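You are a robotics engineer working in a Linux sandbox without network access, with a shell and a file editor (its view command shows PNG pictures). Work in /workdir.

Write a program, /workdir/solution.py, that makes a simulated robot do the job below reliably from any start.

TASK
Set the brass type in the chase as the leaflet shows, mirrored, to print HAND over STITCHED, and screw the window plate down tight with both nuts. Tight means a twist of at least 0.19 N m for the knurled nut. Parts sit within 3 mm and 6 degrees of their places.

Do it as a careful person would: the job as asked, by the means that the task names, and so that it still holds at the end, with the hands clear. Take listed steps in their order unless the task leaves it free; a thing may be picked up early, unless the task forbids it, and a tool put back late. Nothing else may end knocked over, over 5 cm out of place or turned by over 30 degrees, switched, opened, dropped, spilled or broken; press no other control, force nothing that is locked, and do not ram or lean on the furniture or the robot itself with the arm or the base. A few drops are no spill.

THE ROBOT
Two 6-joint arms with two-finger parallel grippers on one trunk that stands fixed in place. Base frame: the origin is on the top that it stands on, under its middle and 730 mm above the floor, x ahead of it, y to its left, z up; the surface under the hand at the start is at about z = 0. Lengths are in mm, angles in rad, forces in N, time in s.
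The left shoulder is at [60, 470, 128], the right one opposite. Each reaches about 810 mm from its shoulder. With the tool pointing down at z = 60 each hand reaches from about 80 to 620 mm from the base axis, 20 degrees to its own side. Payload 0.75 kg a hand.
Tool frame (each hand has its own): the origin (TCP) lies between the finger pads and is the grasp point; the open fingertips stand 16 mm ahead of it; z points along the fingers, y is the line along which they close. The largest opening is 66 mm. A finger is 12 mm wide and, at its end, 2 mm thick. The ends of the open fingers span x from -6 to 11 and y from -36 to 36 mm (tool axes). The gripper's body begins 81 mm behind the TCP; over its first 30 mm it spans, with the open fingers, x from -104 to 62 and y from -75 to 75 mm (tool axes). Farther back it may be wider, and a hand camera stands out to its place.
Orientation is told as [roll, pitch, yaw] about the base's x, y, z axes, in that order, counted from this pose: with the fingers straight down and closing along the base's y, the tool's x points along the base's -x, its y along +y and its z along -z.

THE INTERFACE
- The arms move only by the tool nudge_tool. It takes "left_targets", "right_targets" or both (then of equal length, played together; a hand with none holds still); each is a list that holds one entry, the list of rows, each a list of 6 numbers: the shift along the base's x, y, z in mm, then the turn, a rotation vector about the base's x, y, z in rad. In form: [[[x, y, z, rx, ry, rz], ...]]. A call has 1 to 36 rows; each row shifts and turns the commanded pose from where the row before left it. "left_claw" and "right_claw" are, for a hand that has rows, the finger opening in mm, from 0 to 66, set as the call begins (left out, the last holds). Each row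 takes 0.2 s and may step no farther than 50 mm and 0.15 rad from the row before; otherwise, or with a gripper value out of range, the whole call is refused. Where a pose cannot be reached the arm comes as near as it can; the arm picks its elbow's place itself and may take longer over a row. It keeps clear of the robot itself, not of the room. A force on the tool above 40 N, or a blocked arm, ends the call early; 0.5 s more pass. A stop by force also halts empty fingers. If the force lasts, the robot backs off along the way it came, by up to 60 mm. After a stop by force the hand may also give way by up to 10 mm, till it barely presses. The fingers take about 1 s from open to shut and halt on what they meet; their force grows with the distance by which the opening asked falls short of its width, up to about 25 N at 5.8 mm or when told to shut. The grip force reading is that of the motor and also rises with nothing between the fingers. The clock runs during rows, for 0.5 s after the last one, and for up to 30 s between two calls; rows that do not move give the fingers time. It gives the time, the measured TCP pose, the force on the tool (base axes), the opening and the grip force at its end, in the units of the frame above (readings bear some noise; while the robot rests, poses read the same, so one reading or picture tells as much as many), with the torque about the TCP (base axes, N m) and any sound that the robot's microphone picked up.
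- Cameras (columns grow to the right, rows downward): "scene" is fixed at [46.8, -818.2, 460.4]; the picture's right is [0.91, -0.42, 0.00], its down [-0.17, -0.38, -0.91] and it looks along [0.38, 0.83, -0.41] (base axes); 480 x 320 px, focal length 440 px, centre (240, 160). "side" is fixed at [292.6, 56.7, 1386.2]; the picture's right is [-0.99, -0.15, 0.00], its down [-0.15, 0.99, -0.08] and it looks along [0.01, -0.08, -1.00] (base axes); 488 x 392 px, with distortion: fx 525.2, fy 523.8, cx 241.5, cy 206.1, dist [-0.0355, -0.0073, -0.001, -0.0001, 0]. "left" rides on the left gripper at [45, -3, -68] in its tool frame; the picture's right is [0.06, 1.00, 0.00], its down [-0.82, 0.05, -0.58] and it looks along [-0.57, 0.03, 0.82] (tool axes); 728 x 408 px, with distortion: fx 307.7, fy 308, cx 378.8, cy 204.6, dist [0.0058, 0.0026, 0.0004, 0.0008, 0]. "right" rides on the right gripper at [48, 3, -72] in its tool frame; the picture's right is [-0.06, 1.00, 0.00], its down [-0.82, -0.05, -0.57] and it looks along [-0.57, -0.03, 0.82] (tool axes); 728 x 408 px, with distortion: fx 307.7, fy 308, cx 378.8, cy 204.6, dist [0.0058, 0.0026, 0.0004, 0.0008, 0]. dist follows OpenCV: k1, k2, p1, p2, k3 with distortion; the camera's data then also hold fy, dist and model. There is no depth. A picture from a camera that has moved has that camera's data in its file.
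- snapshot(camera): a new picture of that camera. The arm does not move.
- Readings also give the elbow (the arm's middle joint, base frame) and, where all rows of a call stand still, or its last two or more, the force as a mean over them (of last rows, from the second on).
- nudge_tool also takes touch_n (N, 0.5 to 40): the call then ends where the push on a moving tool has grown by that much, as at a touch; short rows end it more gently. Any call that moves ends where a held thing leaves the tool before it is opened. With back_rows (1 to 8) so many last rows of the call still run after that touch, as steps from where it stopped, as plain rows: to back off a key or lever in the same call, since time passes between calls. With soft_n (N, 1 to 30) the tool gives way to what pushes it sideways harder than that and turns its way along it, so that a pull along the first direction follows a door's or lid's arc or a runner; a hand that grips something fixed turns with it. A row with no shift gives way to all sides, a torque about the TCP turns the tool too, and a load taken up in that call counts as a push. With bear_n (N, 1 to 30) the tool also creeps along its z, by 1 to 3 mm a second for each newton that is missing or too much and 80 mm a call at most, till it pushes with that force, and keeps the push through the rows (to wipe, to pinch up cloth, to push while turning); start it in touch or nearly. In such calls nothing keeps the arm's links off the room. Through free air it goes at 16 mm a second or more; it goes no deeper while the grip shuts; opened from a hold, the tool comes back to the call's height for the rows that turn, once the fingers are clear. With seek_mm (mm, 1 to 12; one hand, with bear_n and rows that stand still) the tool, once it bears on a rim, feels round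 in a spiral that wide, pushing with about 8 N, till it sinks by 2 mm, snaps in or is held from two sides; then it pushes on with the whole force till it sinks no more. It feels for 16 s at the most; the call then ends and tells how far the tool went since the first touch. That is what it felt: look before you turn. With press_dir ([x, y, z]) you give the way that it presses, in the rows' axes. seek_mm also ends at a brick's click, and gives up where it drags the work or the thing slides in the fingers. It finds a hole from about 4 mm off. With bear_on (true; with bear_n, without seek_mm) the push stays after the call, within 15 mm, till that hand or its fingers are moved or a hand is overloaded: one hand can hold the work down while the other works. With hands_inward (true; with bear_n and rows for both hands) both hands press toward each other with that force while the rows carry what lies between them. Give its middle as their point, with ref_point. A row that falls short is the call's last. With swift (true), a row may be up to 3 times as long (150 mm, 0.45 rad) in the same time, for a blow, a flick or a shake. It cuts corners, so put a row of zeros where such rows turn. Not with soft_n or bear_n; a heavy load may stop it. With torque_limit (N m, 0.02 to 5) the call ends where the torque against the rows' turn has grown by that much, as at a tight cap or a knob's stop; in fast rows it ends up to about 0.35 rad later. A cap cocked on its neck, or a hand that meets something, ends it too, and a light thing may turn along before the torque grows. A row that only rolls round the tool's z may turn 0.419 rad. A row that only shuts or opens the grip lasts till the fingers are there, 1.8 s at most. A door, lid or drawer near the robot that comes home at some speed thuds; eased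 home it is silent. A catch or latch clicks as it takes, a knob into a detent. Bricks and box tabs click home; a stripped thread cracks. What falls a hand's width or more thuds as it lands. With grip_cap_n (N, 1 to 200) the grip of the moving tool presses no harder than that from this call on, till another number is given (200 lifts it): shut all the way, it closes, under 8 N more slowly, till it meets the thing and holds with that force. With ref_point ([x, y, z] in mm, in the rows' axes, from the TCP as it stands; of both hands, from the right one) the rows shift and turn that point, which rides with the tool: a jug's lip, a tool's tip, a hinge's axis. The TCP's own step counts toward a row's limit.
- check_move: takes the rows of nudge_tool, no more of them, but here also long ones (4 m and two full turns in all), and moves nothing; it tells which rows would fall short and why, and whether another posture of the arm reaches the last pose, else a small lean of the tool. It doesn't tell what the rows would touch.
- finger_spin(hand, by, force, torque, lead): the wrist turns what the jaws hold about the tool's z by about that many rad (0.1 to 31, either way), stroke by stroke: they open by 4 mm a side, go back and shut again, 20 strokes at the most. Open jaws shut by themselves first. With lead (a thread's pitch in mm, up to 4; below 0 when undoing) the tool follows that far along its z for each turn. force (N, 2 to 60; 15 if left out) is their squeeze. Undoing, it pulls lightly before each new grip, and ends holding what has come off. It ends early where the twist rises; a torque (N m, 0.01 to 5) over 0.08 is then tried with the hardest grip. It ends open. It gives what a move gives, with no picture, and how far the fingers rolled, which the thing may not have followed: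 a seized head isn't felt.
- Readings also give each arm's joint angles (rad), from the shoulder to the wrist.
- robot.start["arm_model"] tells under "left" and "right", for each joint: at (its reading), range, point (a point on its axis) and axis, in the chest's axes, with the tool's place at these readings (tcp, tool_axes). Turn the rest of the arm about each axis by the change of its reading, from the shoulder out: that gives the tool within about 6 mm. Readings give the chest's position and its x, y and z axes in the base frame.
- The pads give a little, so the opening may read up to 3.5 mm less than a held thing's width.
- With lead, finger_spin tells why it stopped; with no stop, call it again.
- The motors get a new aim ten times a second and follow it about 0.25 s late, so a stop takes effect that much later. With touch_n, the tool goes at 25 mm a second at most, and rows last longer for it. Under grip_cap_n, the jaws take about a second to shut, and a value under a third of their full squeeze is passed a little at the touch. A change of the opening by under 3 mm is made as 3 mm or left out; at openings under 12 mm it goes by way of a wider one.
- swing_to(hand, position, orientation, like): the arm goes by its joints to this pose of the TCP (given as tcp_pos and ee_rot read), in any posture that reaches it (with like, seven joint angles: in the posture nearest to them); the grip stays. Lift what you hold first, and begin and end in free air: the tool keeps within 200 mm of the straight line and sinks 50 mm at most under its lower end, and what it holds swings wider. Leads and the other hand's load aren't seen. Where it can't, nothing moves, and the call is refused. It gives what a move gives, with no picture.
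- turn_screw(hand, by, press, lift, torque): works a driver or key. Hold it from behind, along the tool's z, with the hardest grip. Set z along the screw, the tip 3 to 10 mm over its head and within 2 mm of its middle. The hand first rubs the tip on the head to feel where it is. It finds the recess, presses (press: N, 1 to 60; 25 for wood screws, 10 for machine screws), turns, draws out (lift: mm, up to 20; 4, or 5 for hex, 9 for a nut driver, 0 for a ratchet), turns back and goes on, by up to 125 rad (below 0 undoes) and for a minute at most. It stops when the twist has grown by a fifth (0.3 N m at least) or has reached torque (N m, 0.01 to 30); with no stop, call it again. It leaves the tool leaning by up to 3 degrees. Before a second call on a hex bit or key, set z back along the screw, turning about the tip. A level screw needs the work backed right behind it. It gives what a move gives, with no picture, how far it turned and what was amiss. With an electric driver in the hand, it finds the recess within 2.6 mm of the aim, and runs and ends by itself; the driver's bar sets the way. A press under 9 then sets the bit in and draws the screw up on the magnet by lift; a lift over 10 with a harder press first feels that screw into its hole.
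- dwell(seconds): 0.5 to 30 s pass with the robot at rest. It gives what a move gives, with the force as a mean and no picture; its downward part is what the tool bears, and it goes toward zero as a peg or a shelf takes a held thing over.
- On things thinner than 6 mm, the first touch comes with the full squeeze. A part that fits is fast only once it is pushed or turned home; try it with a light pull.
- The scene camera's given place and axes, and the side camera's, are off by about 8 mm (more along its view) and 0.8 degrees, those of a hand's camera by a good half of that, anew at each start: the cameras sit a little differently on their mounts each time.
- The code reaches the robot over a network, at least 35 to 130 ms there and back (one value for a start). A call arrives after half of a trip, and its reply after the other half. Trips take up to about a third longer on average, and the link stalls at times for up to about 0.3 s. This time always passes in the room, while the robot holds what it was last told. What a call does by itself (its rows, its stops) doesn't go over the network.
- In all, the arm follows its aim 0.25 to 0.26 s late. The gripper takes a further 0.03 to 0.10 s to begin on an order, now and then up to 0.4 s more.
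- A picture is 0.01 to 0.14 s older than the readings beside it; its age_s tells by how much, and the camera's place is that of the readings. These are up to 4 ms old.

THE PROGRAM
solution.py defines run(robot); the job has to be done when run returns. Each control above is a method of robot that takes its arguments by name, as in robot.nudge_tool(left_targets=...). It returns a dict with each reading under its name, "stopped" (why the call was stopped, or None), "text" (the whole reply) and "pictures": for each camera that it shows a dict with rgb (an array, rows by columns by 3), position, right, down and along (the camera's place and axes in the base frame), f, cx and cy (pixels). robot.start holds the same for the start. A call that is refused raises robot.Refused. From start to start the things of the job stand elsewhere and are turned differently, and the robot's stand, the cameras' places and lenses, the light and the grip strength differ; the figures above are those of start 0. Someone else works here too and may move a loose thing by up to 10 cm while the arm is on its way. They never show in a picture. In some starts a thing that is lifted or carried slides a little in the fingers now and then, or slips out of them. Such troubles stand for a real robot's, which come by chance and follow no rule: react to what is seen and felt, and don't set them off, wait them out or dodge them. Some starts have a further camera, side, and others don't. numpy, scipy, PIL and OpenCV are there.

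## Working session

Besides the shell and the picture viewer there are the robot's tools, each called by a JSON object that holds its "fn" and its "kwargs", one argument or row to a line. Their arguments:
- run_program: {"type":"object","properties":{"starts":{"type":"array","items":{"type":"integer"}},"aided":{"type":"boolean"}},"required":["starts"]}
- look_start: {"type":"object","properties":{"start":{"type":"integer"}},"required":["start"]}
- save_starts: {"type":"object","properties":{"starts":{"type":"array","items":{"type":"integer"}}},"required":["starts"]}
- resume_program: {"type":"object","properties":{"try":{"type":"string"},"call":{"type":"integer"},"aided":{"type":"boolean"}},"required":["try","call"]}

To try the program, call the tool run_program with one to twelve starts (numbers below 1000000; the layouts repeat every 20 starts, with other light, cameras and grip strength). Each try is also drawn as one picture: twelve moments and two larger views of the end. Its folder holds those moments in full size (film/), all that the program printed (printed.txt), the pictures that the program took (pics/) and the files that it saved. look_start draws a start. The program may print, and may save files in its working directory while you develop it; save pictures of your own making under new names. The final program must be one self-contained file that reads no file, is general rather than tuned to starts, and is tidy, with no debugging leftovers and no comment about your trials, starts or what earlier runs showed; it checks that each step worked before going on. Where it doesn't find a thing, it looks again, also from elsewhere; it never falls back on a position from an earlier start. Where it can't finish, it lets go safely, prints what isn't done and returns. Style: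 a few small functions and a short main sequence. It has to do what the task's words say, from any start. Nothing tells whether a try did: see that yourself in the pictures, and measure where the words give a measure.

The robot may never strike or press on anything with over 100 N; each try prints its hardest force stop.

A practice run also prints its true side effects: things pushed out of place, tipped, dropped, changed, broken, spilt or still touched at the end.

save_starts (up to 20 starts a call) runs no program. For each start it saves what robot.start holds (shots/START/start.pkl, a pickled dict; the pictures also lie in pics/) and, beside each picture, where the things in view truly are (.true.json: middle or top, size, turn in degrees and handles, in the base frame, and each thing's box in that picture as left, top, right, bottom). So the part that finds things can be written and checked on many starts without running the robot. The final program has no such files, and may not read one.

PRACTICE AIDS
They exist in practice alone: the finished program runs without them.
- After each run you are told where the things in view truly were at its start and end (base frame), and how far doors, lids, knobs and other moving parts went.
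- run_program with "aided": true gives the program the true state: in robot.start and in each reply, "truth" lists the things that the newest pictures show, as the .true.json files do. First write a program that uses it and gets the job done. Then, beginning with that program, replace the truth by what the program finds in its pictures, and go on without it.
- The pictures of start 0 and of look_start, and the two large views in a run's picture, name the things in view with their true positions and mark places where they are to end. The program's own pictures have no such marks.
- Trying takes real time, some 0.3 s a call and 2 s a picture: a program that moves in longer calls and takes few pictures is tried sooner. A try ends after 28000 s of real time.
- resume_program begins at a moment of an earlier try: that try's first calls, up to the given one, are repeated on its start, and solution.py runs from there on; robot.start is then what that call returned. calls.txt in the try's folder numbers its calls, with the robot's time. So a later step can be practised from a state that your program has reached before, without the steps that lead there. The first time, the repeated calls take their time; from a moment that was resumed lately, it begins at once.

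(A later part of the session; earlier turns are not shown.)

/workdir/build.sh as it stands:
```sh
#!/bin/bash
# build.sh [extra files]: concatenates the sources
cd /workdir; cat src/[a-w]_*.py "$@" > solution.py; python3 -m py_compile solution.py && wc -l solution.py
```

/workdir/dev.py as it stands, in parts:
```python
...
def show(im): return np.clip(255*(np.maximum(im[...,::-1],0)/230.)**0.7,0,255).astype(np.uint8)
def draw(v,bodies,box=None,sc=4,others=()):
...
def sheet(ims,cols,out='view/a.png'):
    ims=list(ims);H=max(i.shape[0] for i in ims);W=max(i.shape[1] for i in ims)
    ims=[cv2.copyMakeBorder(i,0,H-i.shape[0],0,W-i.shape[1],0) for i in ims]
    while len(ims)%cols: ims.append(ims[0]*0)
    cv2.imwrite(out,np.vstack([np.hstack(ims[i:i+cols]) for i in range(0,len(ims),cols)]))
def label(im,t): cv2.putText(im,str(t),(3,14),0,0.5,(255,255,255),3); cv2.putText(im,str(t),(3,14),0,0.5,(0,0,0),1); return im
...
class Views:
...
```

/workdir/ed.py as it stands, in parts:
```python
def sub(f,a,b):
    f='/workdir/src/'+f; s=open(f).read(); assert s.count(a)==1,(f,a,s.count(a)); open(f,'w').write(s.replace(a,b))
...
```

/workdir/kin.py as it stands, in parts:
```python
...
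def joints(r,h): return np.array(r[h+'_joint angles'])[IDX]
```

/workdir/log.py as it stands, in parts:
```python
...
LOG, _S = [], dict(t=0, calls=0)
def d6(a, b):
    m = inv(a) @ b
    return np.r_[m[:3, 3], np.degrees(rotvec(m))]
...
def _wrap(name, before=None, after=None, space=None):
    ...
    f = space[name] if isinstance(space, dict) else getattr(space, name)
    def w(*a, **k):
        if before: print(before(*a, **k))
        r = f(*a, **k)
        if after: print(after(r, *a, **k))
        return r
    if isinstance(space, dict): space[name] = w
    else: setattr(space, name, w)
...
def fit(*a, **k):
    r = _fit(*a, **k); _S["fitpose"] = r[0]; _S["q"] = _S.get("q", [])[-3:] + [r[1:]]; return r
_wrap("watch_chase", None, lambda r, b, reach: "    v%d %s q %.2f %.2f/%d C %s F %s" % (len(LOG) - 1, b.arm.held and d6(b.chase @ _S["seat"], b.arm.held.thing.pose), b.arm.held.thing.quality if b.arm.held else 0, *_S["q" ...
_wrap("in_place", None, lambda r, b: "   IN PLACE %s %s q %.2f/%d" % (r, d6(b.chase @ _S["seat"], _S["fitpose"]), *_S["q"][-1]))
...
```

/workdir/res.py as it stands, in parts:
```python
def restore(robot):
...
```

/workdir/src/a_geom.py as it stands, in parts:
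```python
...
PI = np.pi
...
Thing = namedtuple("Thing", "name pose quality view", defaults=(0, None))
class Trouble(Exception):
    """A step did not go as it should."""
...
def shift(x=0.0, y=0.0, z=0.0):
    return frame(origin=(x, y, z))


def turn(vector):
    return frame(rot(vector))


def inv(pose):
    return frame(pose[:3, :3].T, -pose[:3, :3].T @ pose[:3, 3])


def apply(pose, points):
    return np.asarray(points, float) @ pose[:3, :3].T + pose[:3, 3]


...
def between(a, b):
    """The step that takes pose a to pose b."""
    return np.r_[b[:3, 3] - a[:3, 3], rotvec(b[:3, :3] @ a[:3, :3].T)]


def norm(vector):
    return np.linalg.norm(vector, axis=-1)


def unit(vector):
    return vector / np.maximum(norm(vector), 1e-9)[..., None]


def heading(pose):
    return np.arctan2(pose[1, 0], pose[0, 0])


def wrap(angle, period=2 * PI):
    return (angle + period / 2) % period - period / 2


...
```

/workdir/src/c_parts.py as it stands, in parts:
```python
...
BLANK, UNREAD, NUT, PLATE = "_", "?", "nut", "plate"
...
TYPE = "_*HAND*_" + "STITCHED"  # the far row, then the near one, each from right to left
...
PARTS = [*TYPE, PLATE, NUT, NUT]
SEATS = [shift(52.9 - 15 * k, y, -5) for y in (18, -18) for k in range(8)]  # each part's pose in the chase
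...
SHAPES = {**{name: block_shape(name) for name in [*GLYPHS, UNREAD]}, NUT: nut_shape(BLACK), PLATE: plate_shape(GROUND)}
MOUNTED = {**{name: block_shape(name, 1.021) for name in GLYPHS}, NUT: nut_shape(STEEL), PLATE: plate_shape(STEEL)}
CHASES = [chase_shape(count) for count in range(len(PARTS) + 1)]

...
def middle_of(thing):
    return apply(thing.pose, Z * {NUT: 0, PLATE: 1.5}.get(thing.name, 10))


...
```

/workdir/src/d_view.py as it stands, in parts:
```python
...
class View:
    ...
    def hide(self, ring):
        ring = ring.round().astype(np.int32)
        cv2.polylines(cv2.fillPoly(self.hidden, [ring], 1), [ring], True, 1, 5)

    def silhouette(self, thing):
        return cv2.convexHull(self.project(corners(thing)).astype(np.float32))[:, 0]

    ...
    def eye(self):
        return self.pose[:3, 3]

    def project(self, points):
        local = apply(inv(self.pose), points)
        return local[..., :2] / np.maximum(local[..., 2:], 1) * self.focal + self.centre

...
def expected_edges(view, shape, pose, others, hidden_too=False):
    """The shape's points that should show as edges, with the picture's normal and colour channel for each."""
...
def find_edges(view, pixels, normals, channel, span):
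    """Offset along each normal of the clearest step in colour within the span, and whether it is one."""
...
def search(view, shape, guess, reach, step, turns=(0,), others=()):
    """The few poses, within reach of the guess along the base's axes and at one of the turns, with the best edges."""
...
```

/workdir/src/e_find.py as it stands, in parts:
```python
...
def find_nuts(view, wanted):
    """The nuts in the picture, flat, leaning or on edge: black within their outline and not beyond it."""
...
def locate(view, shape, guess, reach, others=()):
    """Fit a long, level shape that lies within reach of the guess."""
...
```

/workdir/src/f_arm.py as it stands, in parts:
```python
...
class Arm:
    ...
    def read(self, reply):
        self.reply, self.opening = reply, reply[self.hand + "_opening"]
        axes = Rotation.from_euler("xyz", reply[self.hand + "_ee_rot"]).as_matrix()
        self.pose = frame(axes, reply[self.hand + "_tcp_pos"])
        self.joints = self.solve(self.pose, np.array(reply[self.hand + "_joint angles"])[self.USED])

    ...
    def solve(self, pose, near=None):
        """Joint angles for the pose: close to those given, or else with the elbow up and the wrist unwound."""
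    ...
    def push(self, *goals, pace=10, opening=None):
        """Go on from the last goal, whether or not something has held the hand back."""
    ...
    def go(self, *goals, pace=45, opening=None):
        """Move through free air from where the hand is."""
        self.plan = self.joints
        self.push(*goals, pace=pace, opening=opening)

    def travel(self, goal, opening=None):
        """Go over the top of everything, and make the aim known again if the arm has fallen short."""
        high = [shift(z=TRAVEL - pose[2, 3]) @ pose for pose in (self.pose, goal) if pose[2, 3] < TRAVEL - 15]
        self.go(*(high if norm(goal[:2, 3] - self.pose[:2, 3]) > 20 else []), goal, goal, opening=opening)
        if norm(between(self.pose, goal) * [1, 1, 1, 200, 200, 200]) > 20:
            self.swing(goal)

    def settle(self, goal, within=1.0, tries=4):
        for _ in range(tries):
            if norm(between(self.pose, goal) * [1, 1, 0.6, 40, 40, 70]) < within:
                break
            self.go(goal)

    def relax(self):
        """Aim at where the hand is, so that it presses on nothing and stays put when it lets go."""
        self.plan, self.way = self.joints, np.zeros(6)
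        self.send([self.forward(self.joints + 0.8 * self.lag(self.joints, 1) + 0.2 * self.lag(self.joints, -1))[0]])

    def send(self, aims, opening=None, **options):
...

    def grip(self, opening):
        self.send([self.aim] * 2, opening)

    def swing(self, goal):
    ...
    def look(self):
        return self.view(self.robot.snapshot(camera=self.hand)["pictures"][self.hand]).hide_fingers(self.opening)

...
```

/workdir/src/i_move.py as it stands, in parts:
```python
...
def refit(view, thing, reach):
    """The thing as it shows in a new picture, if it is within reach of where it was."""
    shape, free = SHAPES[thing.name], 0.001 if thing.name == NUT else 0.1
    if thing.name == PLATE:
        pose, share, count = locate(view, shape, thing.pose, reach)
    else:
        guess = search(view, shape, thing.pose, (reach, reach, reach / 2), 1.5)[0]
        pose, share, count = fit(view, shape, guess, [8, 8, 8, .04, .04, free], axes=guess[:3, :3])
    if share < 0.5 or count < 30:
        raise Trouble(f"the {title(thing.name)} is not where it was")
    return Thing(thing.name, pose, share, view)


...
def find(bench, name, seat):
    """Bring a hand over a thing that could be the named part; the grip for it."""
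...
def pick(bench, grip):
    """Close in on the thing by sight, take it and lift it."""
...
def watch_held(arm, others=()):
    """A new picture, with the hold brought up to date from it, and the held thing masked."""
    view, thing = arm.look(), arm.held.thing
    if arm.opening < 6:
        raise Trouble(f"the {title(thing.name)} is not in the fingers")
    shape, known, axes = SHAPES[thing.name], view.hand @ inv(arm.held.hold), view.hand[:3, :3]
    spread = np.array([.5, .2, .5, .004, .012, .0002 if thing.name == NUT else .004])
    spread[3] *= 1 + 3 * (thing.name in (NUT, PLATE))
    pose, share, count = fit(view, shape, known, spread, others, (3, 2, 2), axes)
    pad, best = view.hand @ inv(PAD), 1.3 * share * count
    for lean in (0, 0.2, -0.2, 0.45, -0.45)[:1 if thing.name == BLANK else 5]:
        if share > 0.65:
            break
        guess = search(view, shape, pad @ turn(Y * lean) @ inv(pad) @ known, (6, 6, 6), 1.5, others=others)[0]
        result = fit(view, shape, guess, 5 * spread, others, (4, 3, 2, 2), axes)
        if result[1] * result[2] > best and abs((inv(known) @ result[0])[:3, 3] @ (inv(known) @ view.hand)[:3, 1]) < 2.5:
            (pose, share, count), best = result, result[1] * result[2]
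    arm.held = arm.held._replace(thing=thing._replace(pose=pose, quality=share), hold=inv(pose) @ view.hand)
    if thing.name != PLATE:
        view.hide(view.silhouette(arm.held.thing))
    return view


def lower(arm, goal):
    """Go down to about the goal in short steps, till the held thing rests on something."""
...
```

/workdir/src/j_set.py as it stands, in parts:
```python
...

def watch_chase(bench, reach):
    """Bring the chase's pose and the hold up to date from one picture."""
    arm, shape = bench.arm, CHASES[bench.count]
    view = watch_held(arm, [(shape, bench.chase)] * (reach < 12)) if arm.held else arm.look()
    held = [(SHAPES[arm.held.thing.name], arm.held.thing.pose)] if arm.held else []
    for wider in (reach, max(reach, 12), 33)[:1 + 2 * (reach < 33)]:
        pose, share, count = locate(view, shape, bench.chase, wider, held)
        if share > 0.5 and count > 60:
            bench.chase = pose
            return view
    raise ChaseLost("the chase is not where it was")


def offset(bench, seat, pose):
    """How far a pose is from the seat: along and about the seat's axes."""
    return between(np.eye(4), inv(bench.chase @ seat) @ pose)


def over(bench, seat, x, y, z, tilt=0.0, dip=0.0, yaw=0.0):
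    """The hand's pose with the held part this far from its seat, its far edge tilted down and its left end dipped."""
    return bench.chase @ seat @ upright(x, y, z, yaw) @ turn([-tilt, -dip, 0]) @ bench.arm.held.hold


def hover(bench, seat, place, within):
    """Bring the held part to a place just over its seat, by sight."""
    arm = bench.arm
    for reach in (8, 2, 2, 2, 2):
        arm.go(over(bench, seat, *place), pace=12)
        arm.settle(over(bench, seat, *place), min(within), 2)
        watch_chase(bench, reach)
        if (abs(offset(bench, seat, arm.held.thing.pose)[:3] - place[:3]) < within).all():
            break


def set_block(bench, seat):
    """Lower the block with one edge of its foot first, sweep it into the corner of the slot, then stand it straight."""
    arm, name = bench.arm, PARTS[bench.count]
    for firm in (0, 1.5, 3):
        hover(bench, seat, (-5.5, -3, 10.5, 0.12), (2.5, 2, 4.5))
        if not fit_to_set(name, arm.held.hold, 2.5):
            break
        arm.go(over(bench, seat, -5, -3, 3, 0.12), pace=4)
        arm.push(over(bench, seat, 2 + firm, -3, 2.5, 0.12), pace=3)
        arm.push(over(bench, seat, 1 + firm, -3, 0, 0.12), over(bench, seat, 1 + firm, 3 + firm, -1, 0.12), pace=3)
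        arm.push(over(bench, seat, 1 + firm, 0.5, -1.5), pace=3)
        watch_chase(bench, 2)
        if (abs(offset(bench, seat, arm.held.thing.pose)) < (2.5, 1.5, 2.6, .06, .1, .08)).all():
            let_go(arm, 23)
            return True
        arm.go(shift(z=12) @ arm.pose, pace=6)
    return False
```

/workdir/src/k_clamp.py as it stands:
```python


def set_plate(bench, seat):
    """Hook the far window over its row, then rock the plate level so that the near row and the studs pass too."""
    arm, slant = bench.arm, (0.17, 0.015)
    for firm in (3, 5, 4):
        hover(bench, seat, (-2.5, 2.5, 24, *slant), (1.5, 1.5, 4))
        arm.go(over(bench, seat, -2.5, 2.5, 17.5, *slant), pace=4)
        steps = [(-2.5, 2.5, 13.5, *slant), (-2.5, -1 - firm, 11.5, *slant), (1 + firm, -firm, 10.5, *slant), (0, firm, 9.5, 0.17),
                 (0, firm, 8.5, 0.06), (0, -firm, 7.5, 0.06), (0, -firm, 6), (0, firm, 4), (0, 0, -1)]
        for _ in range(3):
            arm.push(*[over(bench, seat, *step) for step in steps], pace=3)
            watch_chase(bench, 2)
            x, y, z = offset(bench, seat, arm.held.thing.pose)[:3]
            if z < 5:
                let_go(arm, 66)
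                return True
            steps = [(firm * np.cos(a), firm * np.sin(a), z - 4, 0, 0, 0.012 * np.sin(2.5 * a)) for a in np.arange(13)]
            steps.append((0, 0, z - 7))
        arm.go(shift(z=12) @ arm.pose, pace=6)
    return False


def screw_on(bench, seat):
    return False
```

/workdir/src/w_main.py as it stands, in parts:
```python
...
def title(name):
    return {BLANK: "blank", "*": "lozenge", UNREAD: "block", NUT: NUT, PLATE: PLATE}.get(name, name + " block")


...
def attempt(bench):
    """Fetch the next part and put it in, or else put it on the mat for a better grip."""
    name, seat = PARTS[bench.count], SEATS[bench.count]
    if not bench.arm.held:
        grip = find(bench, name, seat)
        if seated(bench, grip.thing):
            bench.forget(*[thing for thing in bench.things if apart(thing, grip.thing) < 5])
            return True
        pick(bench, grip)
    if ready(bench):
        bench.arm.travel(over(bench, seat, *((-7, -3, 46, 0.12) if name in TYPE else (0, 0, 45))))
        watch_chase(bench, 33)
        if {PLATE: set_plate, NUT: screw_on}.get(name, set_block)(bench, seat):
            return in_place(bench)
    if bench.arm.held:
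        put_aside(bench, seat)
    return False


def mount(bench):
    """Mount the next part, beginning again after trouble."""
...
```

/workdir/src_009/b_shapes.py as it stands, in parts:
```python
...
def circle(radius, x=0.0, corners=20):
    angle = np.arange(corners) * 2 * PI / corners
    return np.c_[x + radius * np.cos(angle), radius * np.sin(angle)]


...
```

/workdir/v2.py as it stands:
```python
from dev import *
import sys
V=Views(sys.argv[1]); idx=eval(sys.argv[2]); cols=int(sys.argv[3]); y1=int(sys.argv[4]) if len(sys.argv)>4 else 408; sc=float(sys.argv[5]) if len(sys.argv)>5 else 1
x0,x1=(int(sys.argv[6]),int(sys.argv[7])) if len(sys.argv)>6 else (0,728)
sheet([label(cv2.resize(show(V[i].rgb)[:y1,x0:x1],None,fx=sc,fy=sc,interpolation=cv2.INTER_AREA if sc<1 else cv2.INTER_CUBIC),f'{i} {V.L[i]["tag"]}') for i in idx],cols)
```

View /workdir/view/a.png

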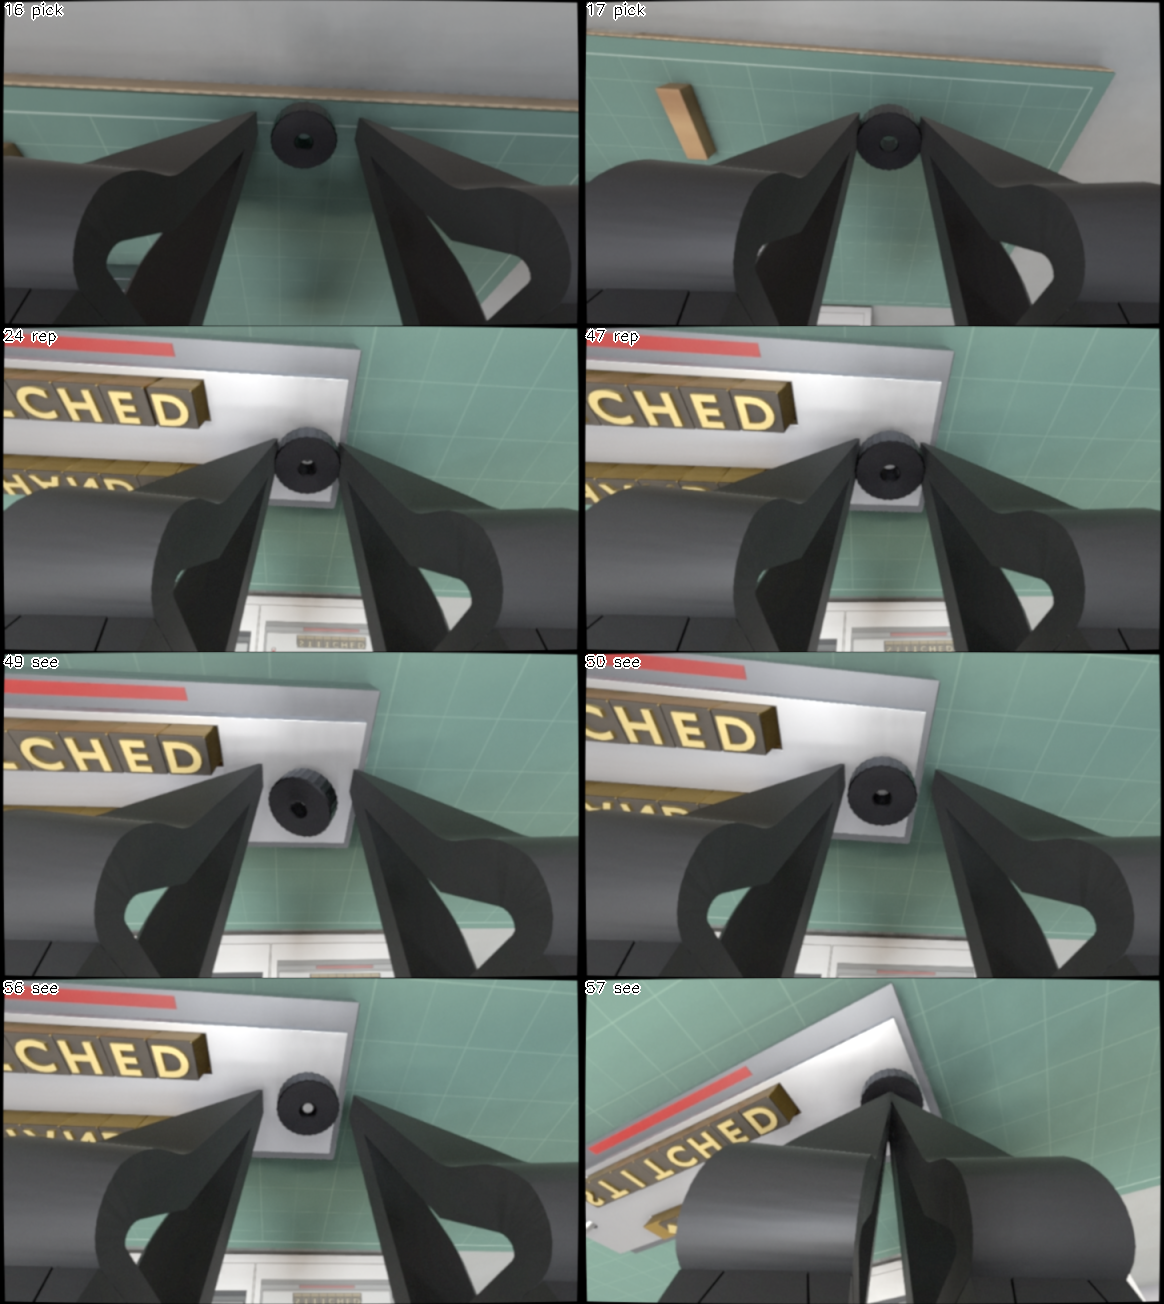

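```bash
cd /workdir; cat ed.py; cat > /tmp/e.py <<'E'
from ed import *
sub('src/f_arm.py','''    def grip(self, opening):
        self.send([self.aim] * 2, opening)
''','''    def grip(self, opening, **options):
        self.send([self.aim] * 2, opening, **options)

    def roll(self, angle, pace=0.41, **options):
        """Turn the last joint alone. False if it was stopped on the way."""
        count = int(abs(angle) / pace) + 1
        rows = [[0, 0, 0, *(self.aim[:3, 2] * angle / count).tolist()]] * count
        self.read(self.robot.nudge_tool(**{self.hand + "_targets": [rows]}, **options))
        self.aim = self.pose if self.reply["stopped"] else self.aim @ turn(Z * angle)
        return not self.reply["stopped"]
''')
sub('src/i_move.py','shape, known, axes = SHAPES[thing.name], view.hand','shape, known, axes = HELD[thing.name], view.hand')
sub('src/c_parts.py','CHASES = [','HELD = {**SHAPES, NUT: MOUNTED[NUT]}\nCHASES = [')
sub('src/j_set.py','''def watch_chase(bench, reach):
    """Bring the chase's pose and the hold up to date from one picture."""
    arm, shape = bench.arm, CHASES[bench.count]
    view = watch_held(arm, [(shape, bench.chase)] * (reach < 12)) if arm.held else arm.look()
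    held = [(SHAPES[arm.held.thing.name], arm.held.thing.pose)] if arm.held else []
    for wider in (reach, max(reach, 12), 33)[:1 + 2 * (reach < 33)]:
        pose, share, count = locate(view, shape, bench.chase, wider, held)
        if share > 0.5 and count > 60:''','''def watch_chase(bench, reach, others=()):
    """Bring the chase's pose and the hold up to date from one picture."""
    arm, shape = bench.arm, CHASES[bench.count]
    view = watch_held(arm, [(shape, bench.chase)] * (reach < 12)) if arm.held else arm.look()
    others = [(HELD[arm.held.thing.name], arm.held.thing.pose)] if arm.held else others
    for wider in (reach, max(reach, 12), 33)[:1 + 2 * (reach < 33)]:
        pose, share, count = locate(view, shape, bench.chase, wider, others)
        if share > (0.45 if PARTS[bench.count] == NUT else 0.5) and count > 60:''')
sub('src/j_set.py','''def hover(bench''','''def approach(bench, seat, place):
    bench.arm.travel(over(bench, seat, *place))
    watch_chase(bench, 33)


def hover(bench''')
sub('src/j_set.py','''    arm, name = bench.arm, PARTS[bench.count]
''','''    arm, name = bench.arm, PARTS[bench.count]
    approach(bench, seat, (-7, -3, 46, 0.12))
''')
sub('src/k_clamp.py','''    for firm in (3, 5, 4):''','''    approach(bench, seat, (0, 0, 45))
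    for firm in (3, 5, 4):''')
sub('src/k_clamp.py','''def screw_on(bench, seat):
    return False
''','''WOUND, UNWOUND, ON_TIP = -2.9, 2.95, 6.5  # the last joint at the ends of a stroke; a loose nut's height over its seat


def across(bench, seat):
    """The nut's seat, turned so that a hand over it looks across the chase with most of a stroke before it."""
    seats = [seat @ turn(Z * side * PI / 2) for side in (-1, 1)]
    return max(seats, key=lambda seat: wrap(bench.arm.solve(bench.chase @ seat)[5] + 0.25))


def start_nut(bench, seat):
    """Press the nut lightly on its stud, slide it till the stud's tip takes it, and give it a first turn."""
    arm, aim = bench.arm, np.zeros(2)
    seat = across(bench, seat) @ turn(-Z * heading(arm.held.hold))
    approach(bench, seat, (0, 0, 45))
    hover(bench, seat, (0, 0, 11.5), (1.2, 1.2, 2.5))
    arm.go(over(bench, seat, 0, 0, 8), pace=2)
    for _ in range(6):
        arm.push(over(bench, seat, *aim, 5), pace=1.5)
        watch_chase(bench, 2)
        off = offset(bench, seat, arm.held.thing.pose)
        if norm(off[:2]) < 0.9 and off[2] < ON_TIP + 1.2:
            arm.roll(UNWOUND - arm.joints[5])
            arm.roll(WOUND - UNWOUND, torque_limit=0.15)
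            arm.relax()
            arm.grip(37)
            arm.held = None
            return True
        aim = 0.6 * aim - off[:2] - 0.5 * unit(off[:2])
    arm.go(shift(z=12) @ arm.pose, pace=6)
    return False


def surround_nut(bench, seat, height):
    """Bring the open fingers round the nut on its stud; the nut's height over its seat."""
    arm = bench.arm
    arm.roll(arm.solve(bench.chase @ seat)[5] - arm.joints[5])
    for _ in range(4):
        view = watch_chase(bench, 8, [(MOUNTED[NUT], bench.chase @ seat @ shift(z=height))])
        pose, share, _ = fit(view, MOUNTED[NUT], bench.chase @ seat @ shift(z=height), [1, 1, 2, .02, .02, .0002],
                             [(CHASES[bench.count], bench.chase)], (8, 4, 2, 2))
        height = offset(bench, seat, pose)[2] if share > 0.6 else height
        hand = bench.chase @ seat @ shift(z=height + 13.3)
        if (abs(between(hand, arm.pose)) < (2, 2, 1.6, .04, .04, .2)).all():
            break
        arm.go(hand, pace=8)
        arm.settle(hand, 1.3, 2)
    return height


def screw_down(bench, seat):
    """Run the nut down stroke by stroke with a light grip, then tighten it."""
    arm, seat, height = bench.arm, across(bench, seat), ON_TIP - 1
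    for _ in range(14):
        height = surround_nut(bench, seat, height)
        arm.roll(UNWOUND - arm.joints[5])
        arm.grip(0, grip_cap_n=8)
        free = arm.roll(WOUND - UNWOUND, torque_limit=0.1)
        arm.grip(37, grip_cap_n=200)
        if not free and height < 2:
            return tighten(bench, seat)
        height = max(0, height - 0.9)
    return False
''')
E
python3 /tmp/e.py 2>&1 || PYTHONPATH=. python3 /tmp/e.py
cat > x3.py <<'E'


def info(tag):
    arm = _S["bench"].arm; r = arm.reply
    print("     ", tag, "t %.1f" % r["time"], "j6 %.4f aim %.4f" % (arm.joints[5], arm.solve(arm.aim, arm.joints)[5]), "op %.1f" % arm.opening, "g", r[arm.hand + "_finger_force"], "F", r[arm.hand + "_wrist_force"], "M", r[arm.hand + "_moment"], "pos", arm.pose[:3, 3], "|", r["stopped"], [l for l in r["text"].split("\n") if "sound" in l.lower() or "hear" in l.lower()])
_wrap("roll", None, lambda r, a, angle, *k, **kk: info("roll %.2f" % angle) or "", Arm)
_wrap("surround_nut", None, lambda r, b, s, h: "   NUT v%d h %.1f -> %.1f fit %s q %.2f/%d hand %s" % (len(LOG) - 1, h, r, d6(b.chase @ s, _S["fitpose"]), *_S["q"][-1], d6(b.chase @ s, b.arm.pose)))

def tighten(bench, seat):
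    arm = bench.arm
    surround_nut(bench, seat, 0)
    arm.roll(0.3)
    arm.roll(-0.1)
    for k in range(3):
        arm.send([arm.aim] * 6); info("rest")
    print(arm.reply["text"])
    arm.grip(0); info("shut")
    for k in range(_S["steps"]):
        arm.roll(-0.015 if k < 14 else -0.04)
        arm.send([arm.aim] * 4); info("   rest")
        if k % 4 == 3:
            view = arm.look()
            c, s, n = locate(view, CHASES[bench.count], bench.chase, 8, [(MOUNTED[NUT], bench.chase @ seat)])
            print("       chase v%d" % view.n, d6(bench.chase, c), "%.2f/%d" % (s, n))
    arm.grip(37); info("open")
    surround_nut(bench, seat, 0)
    arm.go(shift(z=60) @ arm.pose)
    return True

def main(robot):
    bench = restore(robot)
    mount(bench)
    seat = _S["seat"] = SEATS[18]
    _S["steps"] = 24
    pick(bench, find(bench, NUT, seat))
    print(start_nut(bench, seat))
    print(screw_down(bench, seat))
E
cat >> /tmp/e2.py <<'E'
from ed import *
sub('src/w_main.py','''        bench.arm.travel(over(bench, seat, *((-7, -3, 46, 0.12) if name in TYPE else (0, 0, 45))))
        watch_chase(bench, 33)
        if {PLATE: set_plate, NUT: screw_on}''','''        if {PLATE: set_plate, NUT: start_nut}''')
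sub('log.py','lambda r, b, reach: "    v%d','lambda r, b, reach, o=(): "    v%d')
sub('log.py','''    def w(*a, **k):
        if before: print(before(*a, **k))
        r = f(*a, **k)
        if after: print(after(r, *a, **k))''','''    def w(*a, **k):
        if before: print(before(*a, **k))
        r = f(*a, **k)
        if after:
            t = after(r, *a, **k)
            if t: print(t)''')
E
PYTHONPATH=. python3 /tmp/e2.py; ./build.sh log.py res.py x3.py
```

```text
def sub(f,a,b):
    f='/workdir/src/'+f; s=open(f).read(); assert s.count(a)==1,(f,a,s.count(a)); open(f,'w').write(s.replace(a,b))
def cut(f,a,b,new):
    """replace from marker a up to (not incl.) marker b (None = end)"""
    f='/workdir/src/'+f; s=open(f).read(); i=s.index(a); j=len(s) if b is None else s.index(b,i+1); open(f,'w').write(s[:i]+new+s[j:])
Traceback (most recent call last):
  File "/tmp/e.py", line 2, in <module>
    sub('src/f_arm.py','''    def grip(self, opening):
    ~~~^^^^^^^^^^^^^^^^^^^^^^^^^^^^^^^^^^^^^^^^^^^^^^^
  File "/workdir/ed.py", line 2, in sub
    f='/workdir/src/'+f; s=open(f).read(); assert s.count(a)==1,(f,a,s.count(a)); open(f,'w').write(s.replace(a,b))
                           ~~~~^^^
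FileNotFoundError: [Errno 2] No such file or directory: '/workdir/src/src/f_arm.py'
1526 solution.pyTraceback (most recent call last):
  File "/tmp/e.py", line 2, in <module>
    sub('src/f_arm.py','''    def grip(self, opening):
    ~~~^^^^^^^^^^^^^^^^^^^^^^^^^^^^^^^^^^^^^^^^^^^^^^^
            self.send([self.aim] * 2, opening)
            ^^^^^^^^^^^^^^^^^^^^^^^^^^^^^^^^^^
    ...<9 lines>...
            return not self.reply["stopped"]
            ^^^^^^^^^^^^^^^^^^^^^^^^^^^^^^^^
    ''')
    ^^^^
  File "/workdir/ed.py", line 2, in sub
    f='/workdir/src/'+f; s=open(f).read(); assert s.count(a)==1,(f,a,s.count(a)); open(f,'w').write(s.replace(a,b))
                           ~~~~^^^
FileNotFoundError: [Errno 2] No such file or directory: '/workdir/src/src/f_arm.py'
Traceback (most recent call last):
  File "/tmp/e2.py", line 2, in <module>
    sub('src/w_main.py','''        bench.arm.travel(over(bench, seat, *((-7, -3, 46, 0.12) if name in TYPE else (0, 0, 45))))
    ~~~^^^^^^^^^^^^^^^^^^^^^^^^^^^^^^^^^^^^^^^^^^^^^^^^^^^^^^^^^^^^^^^^^^^^^^^^^^^^^^^^^^^^^^^^^^^^^^^^^^^^^^^^^^^^^^^^^^^^^^
  File "/workdir/ed.py", line 2, in sub
    f='/workdir/src/'+f; s=open(f).read(); assert s.count(a)==1,(f,a,s.count(a)); open(f,'w').write(s.replace(a,b))
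                           ~~~~^^^
FileNotFoundError: [Errno 2] No such file or directory: '/workdir/src/src/w_main.py'
```

```bash
cd /workdir; sed -i "s#f='/workdir/src/'+f;#f=f if f in ('log.py',) else '/workdir/src/'+f.replace('src/','');#" ed.py; PYTHONPATH=. python3 /tmp/e.py && PYTHONPATH=. python3 /tmp/e2.py && ./build.sh log.py res.py x3.py
```

```text
1602 solution.py
```

{"fn": "resume_program", "kwargs": {
  "try": "011_start3",
  "call": 519,
  "aided": true
}}

```text
start 3: the program ran to its end; ended at 699 s after 59 calls; force stops 0; side effects: none; picture: runs/019_start3/film.png
truly, at the start (base frame, mm): type chase middle [302.0, -2.0, 29.0], turned -90.0 degrees; letter a block middle [299.0, 296.0, 27.0], turned 116.0 degrees; letter c block middle [242.0, 278.0, 27.0], turned -12.0 degrees; letter d block middle [426.0, 1.0, 27.0], turned -55.0 degrees; letter d block middle [387.0, 212.0, 27.0], turned -133.0 degrees; letter e block middle [366.0, 253.0, 27.0], turned -3.0 degrees; letter h block middle [386.0, 319.0, 27.0], turned -171.0 degrees; letter h block middle [428.0, 80.0, 27.0], turned -45.0 degrees; letter i block middle [433.0, 123.0, 27.0], turned -24.0 degrees; letter n block middle [412.0, -208.0, 27.0], turned -90.0 degrees; letter s block middle [244.0, -184.0, 27.0], turned -154.0 degrees; letter t block middle [284.0, -278.0, 27.0], turned 159.0 degrees; letter t block middle [432.0, -313.0, 27.0], turned 18.0 degrees; blank spacing block middle [376.0, -15.0, 25.0], turned 118.0 degrees; blank spacing block middle [425.0, -124.0, 25.0], turned 63.0 degrees; lozenge block middle [383.0, -305.0, 27.0], turned -128.0 degrees
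truly, at the end (base frame, mm): type chase middle [302.0, -3.0, 29.0], turned -90.0 degrees; letter a block middle [319.0, -11.0, 37.0], turned -90.0 degrees; letter c block middle [284.0, 4.0, 37.0], turned -90.0 degrees; letter d block middle [284.0, 50.0, 37.0], turned -90.0 degrees; letter e block middle [284.0, 34.0, 37.0], turned -90.0 degrees; letter h block middle [284.0, 19.0, 37.0], turned 90.0 degrees; letter h block middle [319.0, -26.0, 37.0], turned -90.0 degrees; letter i block middle [283.0, -26.0, 37.0], turned -90.0 degrees; letter n block middle [320.0, 3.0, 37.0], turned -90.0 degrees; letter s block middle [283.0, -56.0, 37.0], turned 90.0 degrees; letter t block middle [283.0, -41.0, 37.0], turned -90.0 degrees; letter t block middle [283.0, -11.0, 37.0], turned -90.0 degrees; blank spacing block middle [319.0, -56.0, 35.0], turned -90.0 degrees; lozenge block middle [319.0, -41.0, 37.0], turned -90.0 degrees; window plate middle [302.0, -4.0, 34.0], turned -91.0 degrees; knurled nut middle [167.0, 208.0, 20.0], turned -32.0 degrees
restored 16 left ['_ [ 401 -143   31   62] 0.87', 'nut [149 207  15  61] 1.00', 'plate [201   3  36  86] 0.87']
== plate 16  t=634 view 0 real 3 cpu 1
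  sight v0 plate [201   3  36  86] 0.87 -> plate [191   0  36  88] 0.83
  pick left cost 0.01 direct 1 lean None op 66 hold [ 3.5 -0.  13.5  0.  -0.   0. ]
   held v4 op 57.3 off [ 0.1 -0.2 -0.5 -0.   0.3 -0.4]
    v5 [ 1.8 -3.2 44.5  0.1  0.1  0.5] q 0.41 0.63/263 C [294.2  -4.7  34.  -92.3] F [-4  8 -3]
    v6 [-2.1  0.7 20.1 -9.3  0.5  0.1] q 0.51 0.88/296 C [296.4  -5.3  37.1 -92.2] F [-4  7 -2]
    v7 [-0.6  3.4 21.  -9.7 -0.9 -0.1] q 0.50 0.88/273 C [296.3  -5.4  37.  -92.1] F [-3  5 -1]
    v8 [ -2.8   2.3  22.8 -10.4  -0.6  -0. ] q 0.53 0.85/282 C [296.5  -5.4  37.3 -92.1] F [ 1 -1 -4]
    v9 [ 0.6  0.4  1.5  0.2 -0.9 -0.3] q 0.64 0.88/359 C [297.2  -3.5  34.2 -91.7] F [ 1  1 16]
    v10 None q 0.00 0.77/384 C [292.7  -5.2  35.2 -92.4] F [-1  0 -2]
   IN PLACE True [ 1.3  0.3  0.6 -0.2  0.7 -0.4] q 0.63/190
  sight v11 nut [149 207  15  61] 1.00 -> nut [ 161  203   28 -178] 1.01
  sight v12 nut [ 161  203   28 -178] 1.01 -> nut [152 212  20   0] 0.92
  sight v13 nut [152 212  20   0] 0.92 -> nut [155 206  23   2] 0.99
  pick left cost 0.03 direct 1 lean None op 40 hold [ 0.5  0.  13.5  0.   0.   0. ]
Traceback (most recent call last):
  File "solution.py", line 1541, in run
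    try: globals().get("main", _run)(robot)
         ~~~~~~~~~~~~~~~~~~~~~~~~~~~^^^^^^^
  File "solution.py", line 1600, in main
    pick(bench, find(bench, NUT, seat))
    ~~~~^^^^^^^^^^^^^^^^^^^^^^^^^^^^^^^
  File "solution.py", line 1511, in w
    r = f(*a, **k)
  File "solution.py", line 1166, in pick
    thing = refit(arm.look(), thing, reach)
  File "solution.py", line 1104, in refit
    raise Trouble(f"the {title(thing.name)} is not where it was")
<run_path>.Trouble: the nut is not where it was
END t=699 calls 37 views 16 real 134 cpu 7
```

```bash
cd /workdir; cat > q6.py <<'E'
from dev import *
V=Views('019')
ims=[]
for i in (11,12,13,14,15):
    v=V[i]
    ns=find_nuts(v,lambda p:True)
    print(i,[(middle_of(n),round(n.quality,2)) for n in ns])
    if ns: last=ns[0]
    for sh in (SHAPES[NUT],MOUNTED[NUT]):
        guess=search(v,sh,last.pose,(9,9,4.5),1.5)[0]
        p,s,n=fit(v,sh,guess,[8,8,8,.04,.04,.001],axes=guess[:3,:3])
        print('   ',d6(np.eye(4),p),s,n)
        ims.append(label(draw(v,[(sh,p)],sc=3),i))
sheet(ims,4)
E
python3 q6.py
```

```text
11 [(array([160.85, 203.4 ,  28.02]), np.float64(1.01))]
    [ 160.9   203.34   28.54   15.48    1.9  -176.87] 0.8857142857142857 93
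    [ 160.9   203.34   28.53   15.47    1.95 -176.86] 0.8796296296296297 95
12 [(array([152.38, 212.44,  20.07]), np.float64(0.92))]
    [152.34 212.51  20.31  -1.83   3.47   0.27] 0.8468468468468469 94
    [152.07 212.86  21.26  -1.92   4.52   0.25] 0.6197183098591549 88
13 [(array([155.35, 205.82,  23.2 ]), np.float64(0.99))]
    [155.3  205.83  23.23  -2.01   8.08   2.31] 0.8532110091743119 93
    [155.   205.91  23.73  -1.52   4.27   2.32] 0.5971223021582733 83
14 [(array([160.  , 205.97,  24.49]), np.float64(0.94))]
    [159.99 205.97  24.49  -2.19   1.96   3.64] 0.7280701754385965 83
    [160.03 205.97  24.45  -2.24   1.88   3.64] 0.6950354609929078 98
15 []
    [161.34 206.97  24.18  -2.18   1.77   3.64] 0.6071428571428571 68
    [161.4  207.    24.09  -2.07   1.91   3.64] 0.644927536231884 89
```

View /workdir/view/a.png

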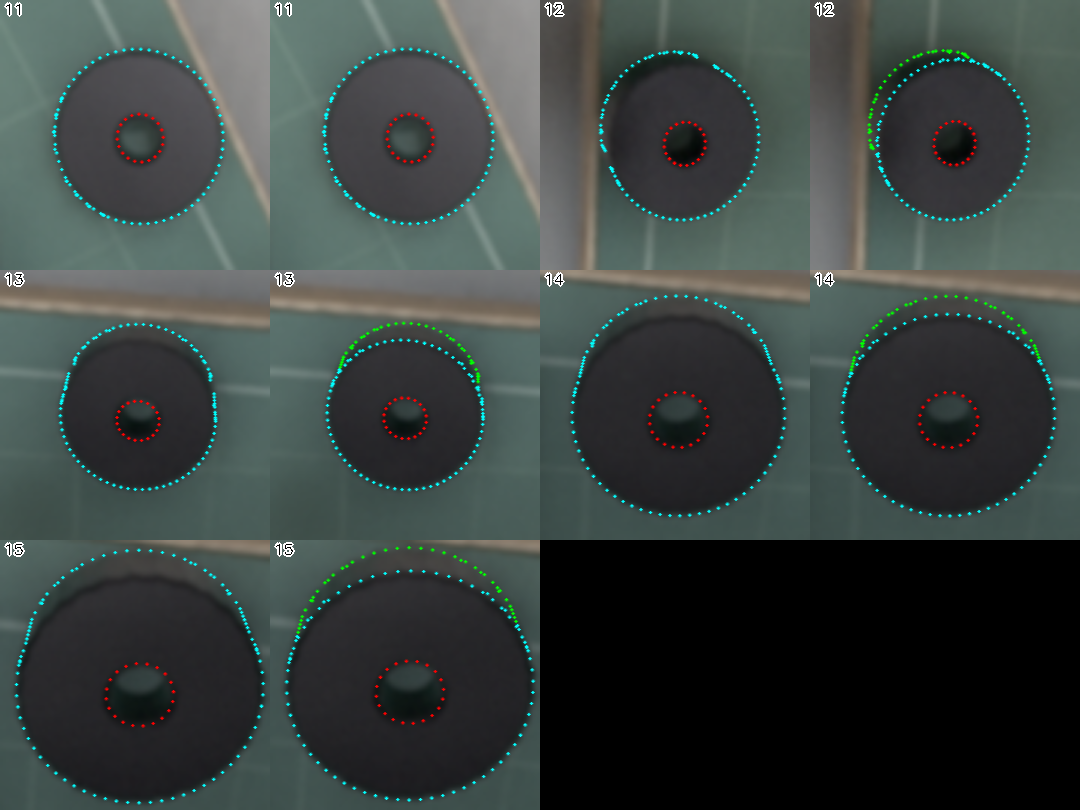

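```bash
cd /workdir; cat > /tmp/e.py <<'E'
from ed import *
sub('i_move.py','''    if share < 0.5 or count < 30:
        raise Trouble(f"the {title(thing.name)} is not where''','''    if share < (0.33 if thing.name == NUT else 0.5) or count < 30:
        raise Trouble(f"the {title(thing.name)} is not where''')
E
PYTHONPATH=. python3 /tmp/e.py && ./build.sh log.py res.py x3.py
```

```text
1602 solution.py
```

{"fn": "resume_program", "kwargs": {
  "try": "011_start3",
  "call": 519,
  "aided": true
}}

```text
start 3: the program ran to its end; ended at 719 s after 79 calls; force stops 0; side effects: none; picture: runs/020_start3/film.png
truly, at the start (base frame, mm): type chase middle [302.0, -2.0, 29.0], turned -90.0 degrees; letter a block middle [299.0, 296.0, 27.0], turned 116.0 degrees; letter c block middle [242.0, 278.0, 27.0], turned -12.0 degrees; letter d block middle [426.0, 1.0, 27.0], turned -55.0 degrees; letter d block middle [387.0, 212.0, 27.0], turned -133.0 degrees; letter e block middle [366.0, 253.0, 27.0], turned -3.0 degrees; letter h block middle [386.0, 319.0, 27.0], turned -171.0 degrees; letter h block middle [428.0, 80.0, 27.0], turned -45.0 degrees; letter i block middle [433.0, 123.0, 27.0], turned -24.0 degrees; letter n block middle [412.0, -208.0, 27.0], turned -90.0 degrees; letter s block middle [244.0, -184.0, 27.0], turned -154.0 degrees; letter t block middle [284.0, -278.0, 27.0], turned 159.0 degrees; letter t block middle [432.0, -313.0, 27.0], turned 18.0 degrees; blank spacing block middle [376.0, -15.0, 25.0], turned 118.0 degrees; blank spacing block middle [425.0, -124.0, 25.0], turned 63.0 degrees; lozenge block middle [383.0, -305.0, 27.0], turned -128.0 degrees
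truly, at the end (base frame, mm): type chase middle [288.0, 6.0, 29.0], turned -84.0 degrees; letter a block middle [306.0, 0.0, 37.0], turned -84.0 degrees; letter c block middle [269.0, 11.0, 37.0], turned -84.0 degrees; letter d block middle [303.0, 29.0, 37.0], turned -84.0 degrees; letter d block middle [264.0, 55.0, 37.0], turned -84.0 degrees; letter e block middle [266.0, 40.0, 37.0], turned -84.0 degrees; letter h block middle [267.0, 26.0, 37.0], turned 96.0 degrees; letter h block middle [308.0, -15.0, 37.0], turned -84.0 degrees; letter i block middle [272.0, -19.0, 37.0], turned -84.0 degrees; letter n block middle [305.0, 15.0, 37.0], turned -84.0 degrees; letter s block middle [275.0, -48.0, 37.0], turned 96.0 degrees; letter t block middle [274.0, -34.0, 37.0], turned -84.0 degrees; letter t block middle [271.0, -4.0, 37.0], turned -84.0 degrees; blank spacing block middle [300.0, 59.0, 35.0], turned 96.0 degrees; blank spacing block middle [311.0, -45.0, 35.0], turned -84.0 degrees; lozenge block middle [301.0, 44.0, 37.0], turned 96.0 degrees
.7 44.6  0.2  0.3  0.4] q 0.41 0.60/248 C [294.3  -5.   34.1 -92.4] F [-4  7 -2]
    v6 [-0.6 -1.4 22.2 -9.8 -1.  -0.1] q 0.50 0.80/335 C [296.3  -5.5  36.7 -92.1] F [ 0 -1 -3]
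    v7 [-2.2  2.8 24.8 -9.3 -1.2  0.4] q 0.52 0.82/238 C [296.1  -5.5  36.9 -92.3] F [ 3 -5 -3]
    v8 [ 0.7  0.3  2.3 -0.3  0.  -0.2] q 0.60 0.88/359 C [297.2  -3.5  34.6 -91.8] F [ 4 -4  1]
    v9 None q 0.00 0.78/392 C [292.9  -5.7  34.8 -92.5] F [ 0  0 -2]
   IN PLACE True [ 0.8 -0.2  0.4 -0.2  0.9 -0.3] q 0.63/192
  sight v10 nut [149 207  15  61] 1.00 -> nut [ 161  204   29 -117] 1.01
  sight v11 nut [ 161  204   29 -117] 1.01 -> nut [ 152  210   19 -127] 0.95
  pick left cost 0.01 direct 1 lean None op 40 hold [ 0.5  0.1 14.   0.   0.   0. ]
   held v18 op 23.8 off [ 1.3  0.   0.5 -0.6 -0.  -0.2]
    v19 [ 2.   3.2 38.7 -0.9 -0.2 88.9] q 0.47 0.68/342 C [292.8  -6.   39.9 -91.3] F [-4  4 -1]
    v20 [ 2.3 -2.4 12.8 -0.5  1.8 89.9] q 0.78 0.61/301 C [295.7  -4.   39.7 -91. ] F [ 0 -1  1]
    v21 [ 0.8  0.8 10.9  0.1  0.3 90.6] q 0.77 0.48/195 C [295.9  -3.7  40.  -91. ] F [ 3 -5 -1]
    v22 [ 0.2 -0.2  7.2 -0.2  0.6 90.2] q 0.80 0.45/192 C [296.3  -3.5  40.2 -91. ] F [-1  2 17]
      roll 2.05 t 710.3 j6 2.9312 aim 2.9312 op 0.0 g 25.7 F [1.2, -1.9, -0.3] M [-0.01, 0.03, -0.01] pos [298.6  90.3  65.1] | stopped in row 5 (left hand): the held thing left the tool; the commanded pose is now the measured one []
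      roll -5.85 t 714.0 j6 -2.9025 aim -2.9185 op 0.0 g 25.8 F [0.6, -6.1, 3.3] M [0.12, 0.05, -0.02] pos [296.4  87.3  61.5] | None []
True
      roll 3.81 t 719.2 j6 0.8800 aim 0.9125 op 37.1 g 0.0 F [0.9, -1.8, 1.1] M [0.1, 0.06, -0.05] pos [295.8  84.5  69.1] | None []
Traceback (most recent call last):
  File "solution.py", line 1541, in run
    try: globals().get("main", _run)(robot)
         ~~~~~~~~~~~~~~~~~~~~~~~~~~~^^^^^^^
  File "solution.py", line 1602, in main
    print(screw_down(bench, seat))
          ~~~~~~~~~~^^^^^^^^^^^^^
  File "solution.py", line 1390, in screw_down
    height = surround_nut(bench, seat, height)
  File "solution.py", line 1511, in w
    r = f(*a, **k)
  File "solution.py", line 1374, in surround_nut
    view = watch_chase(bench, 8, [(MOUNTED[NUT], bench.chase @ seat @ shift(z=height))])
  File "solution.py", line 1511, in w
    r = f(*a, **k)
  File "solution.py", line 1266, in watch_chase
    raise ChaseLost("the chase is not where it was")
<run_path>.ChaseLost: the chase is not where it was
END t=719 calls 49 views 24 real 218 cpu 7
```

```bash
cd /workdir; python3 v2.py 020 "[17,18,19,21,22,23]" 2 408 0.9
```

```text
(no output)
```

View /workdir/view/a.png

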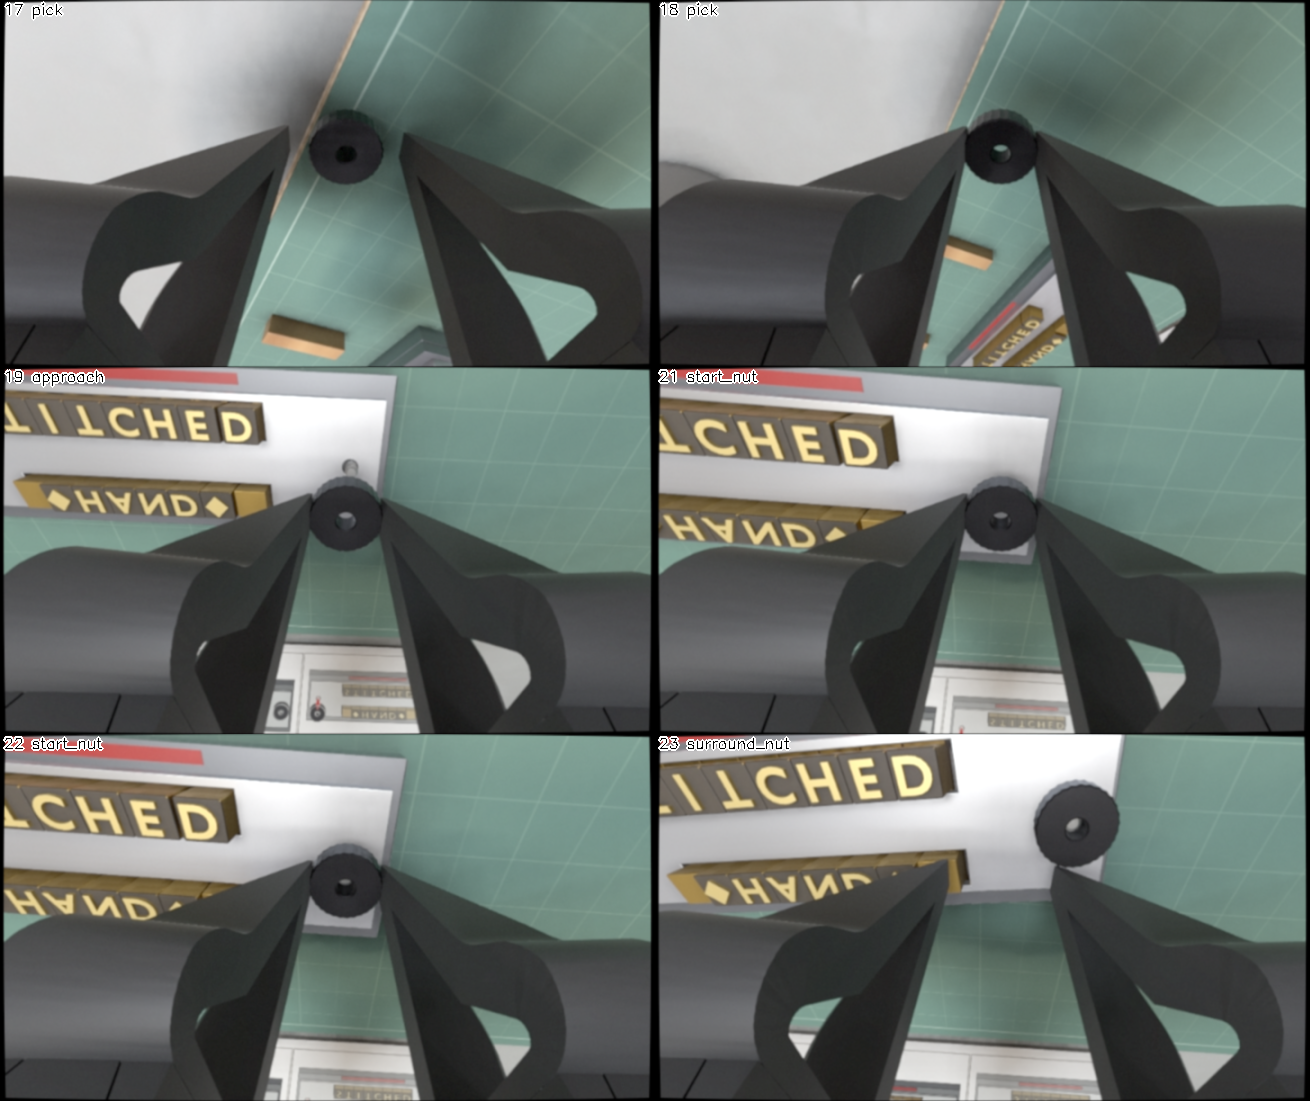

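```bash
cd /workdir; cat > q6.py <<'E'
from dev import *
V=Views('020')
ims=[]
for i in (19,21):
    v=V[i]; l=V.L[i]; nut=v.hand@inv(l['held'][1]); v.hide(v.silhouette(Thing(NUT,nut)))
    c,s,n=locate(v,CHASES[17],l['chase'],8,[(HELD[NUT],nut)])
    print(i,s,n)
    loc,nor,ch=expected_edges(v,CHASES[17],c,[(HELD[NUT],nut)])
    px=v.project(apply(c,loc)); off,ok=find_edges(v,px,nor,ch,3)
    im=cv2.resize(show(v.rgb)[:230,:480],None,fx=3,fy=3,interpolation=cv2.INTER_CUBIC)
    for p,o,k in zip(px,off,ok): cv2.circle(im,tuple((((p+.5)*3-.5)*16).astype(int)),28,(0,255,0) if k and abs(o)<.8 else (0,200,255) if k else (0,0,255),-1,cv2.LINE_AA,4)
    ims.append(im)
sheet(ims,1)
E
python3 q6.py
```

```text
19 0.682 341
21 0.4839506172839506 196
```

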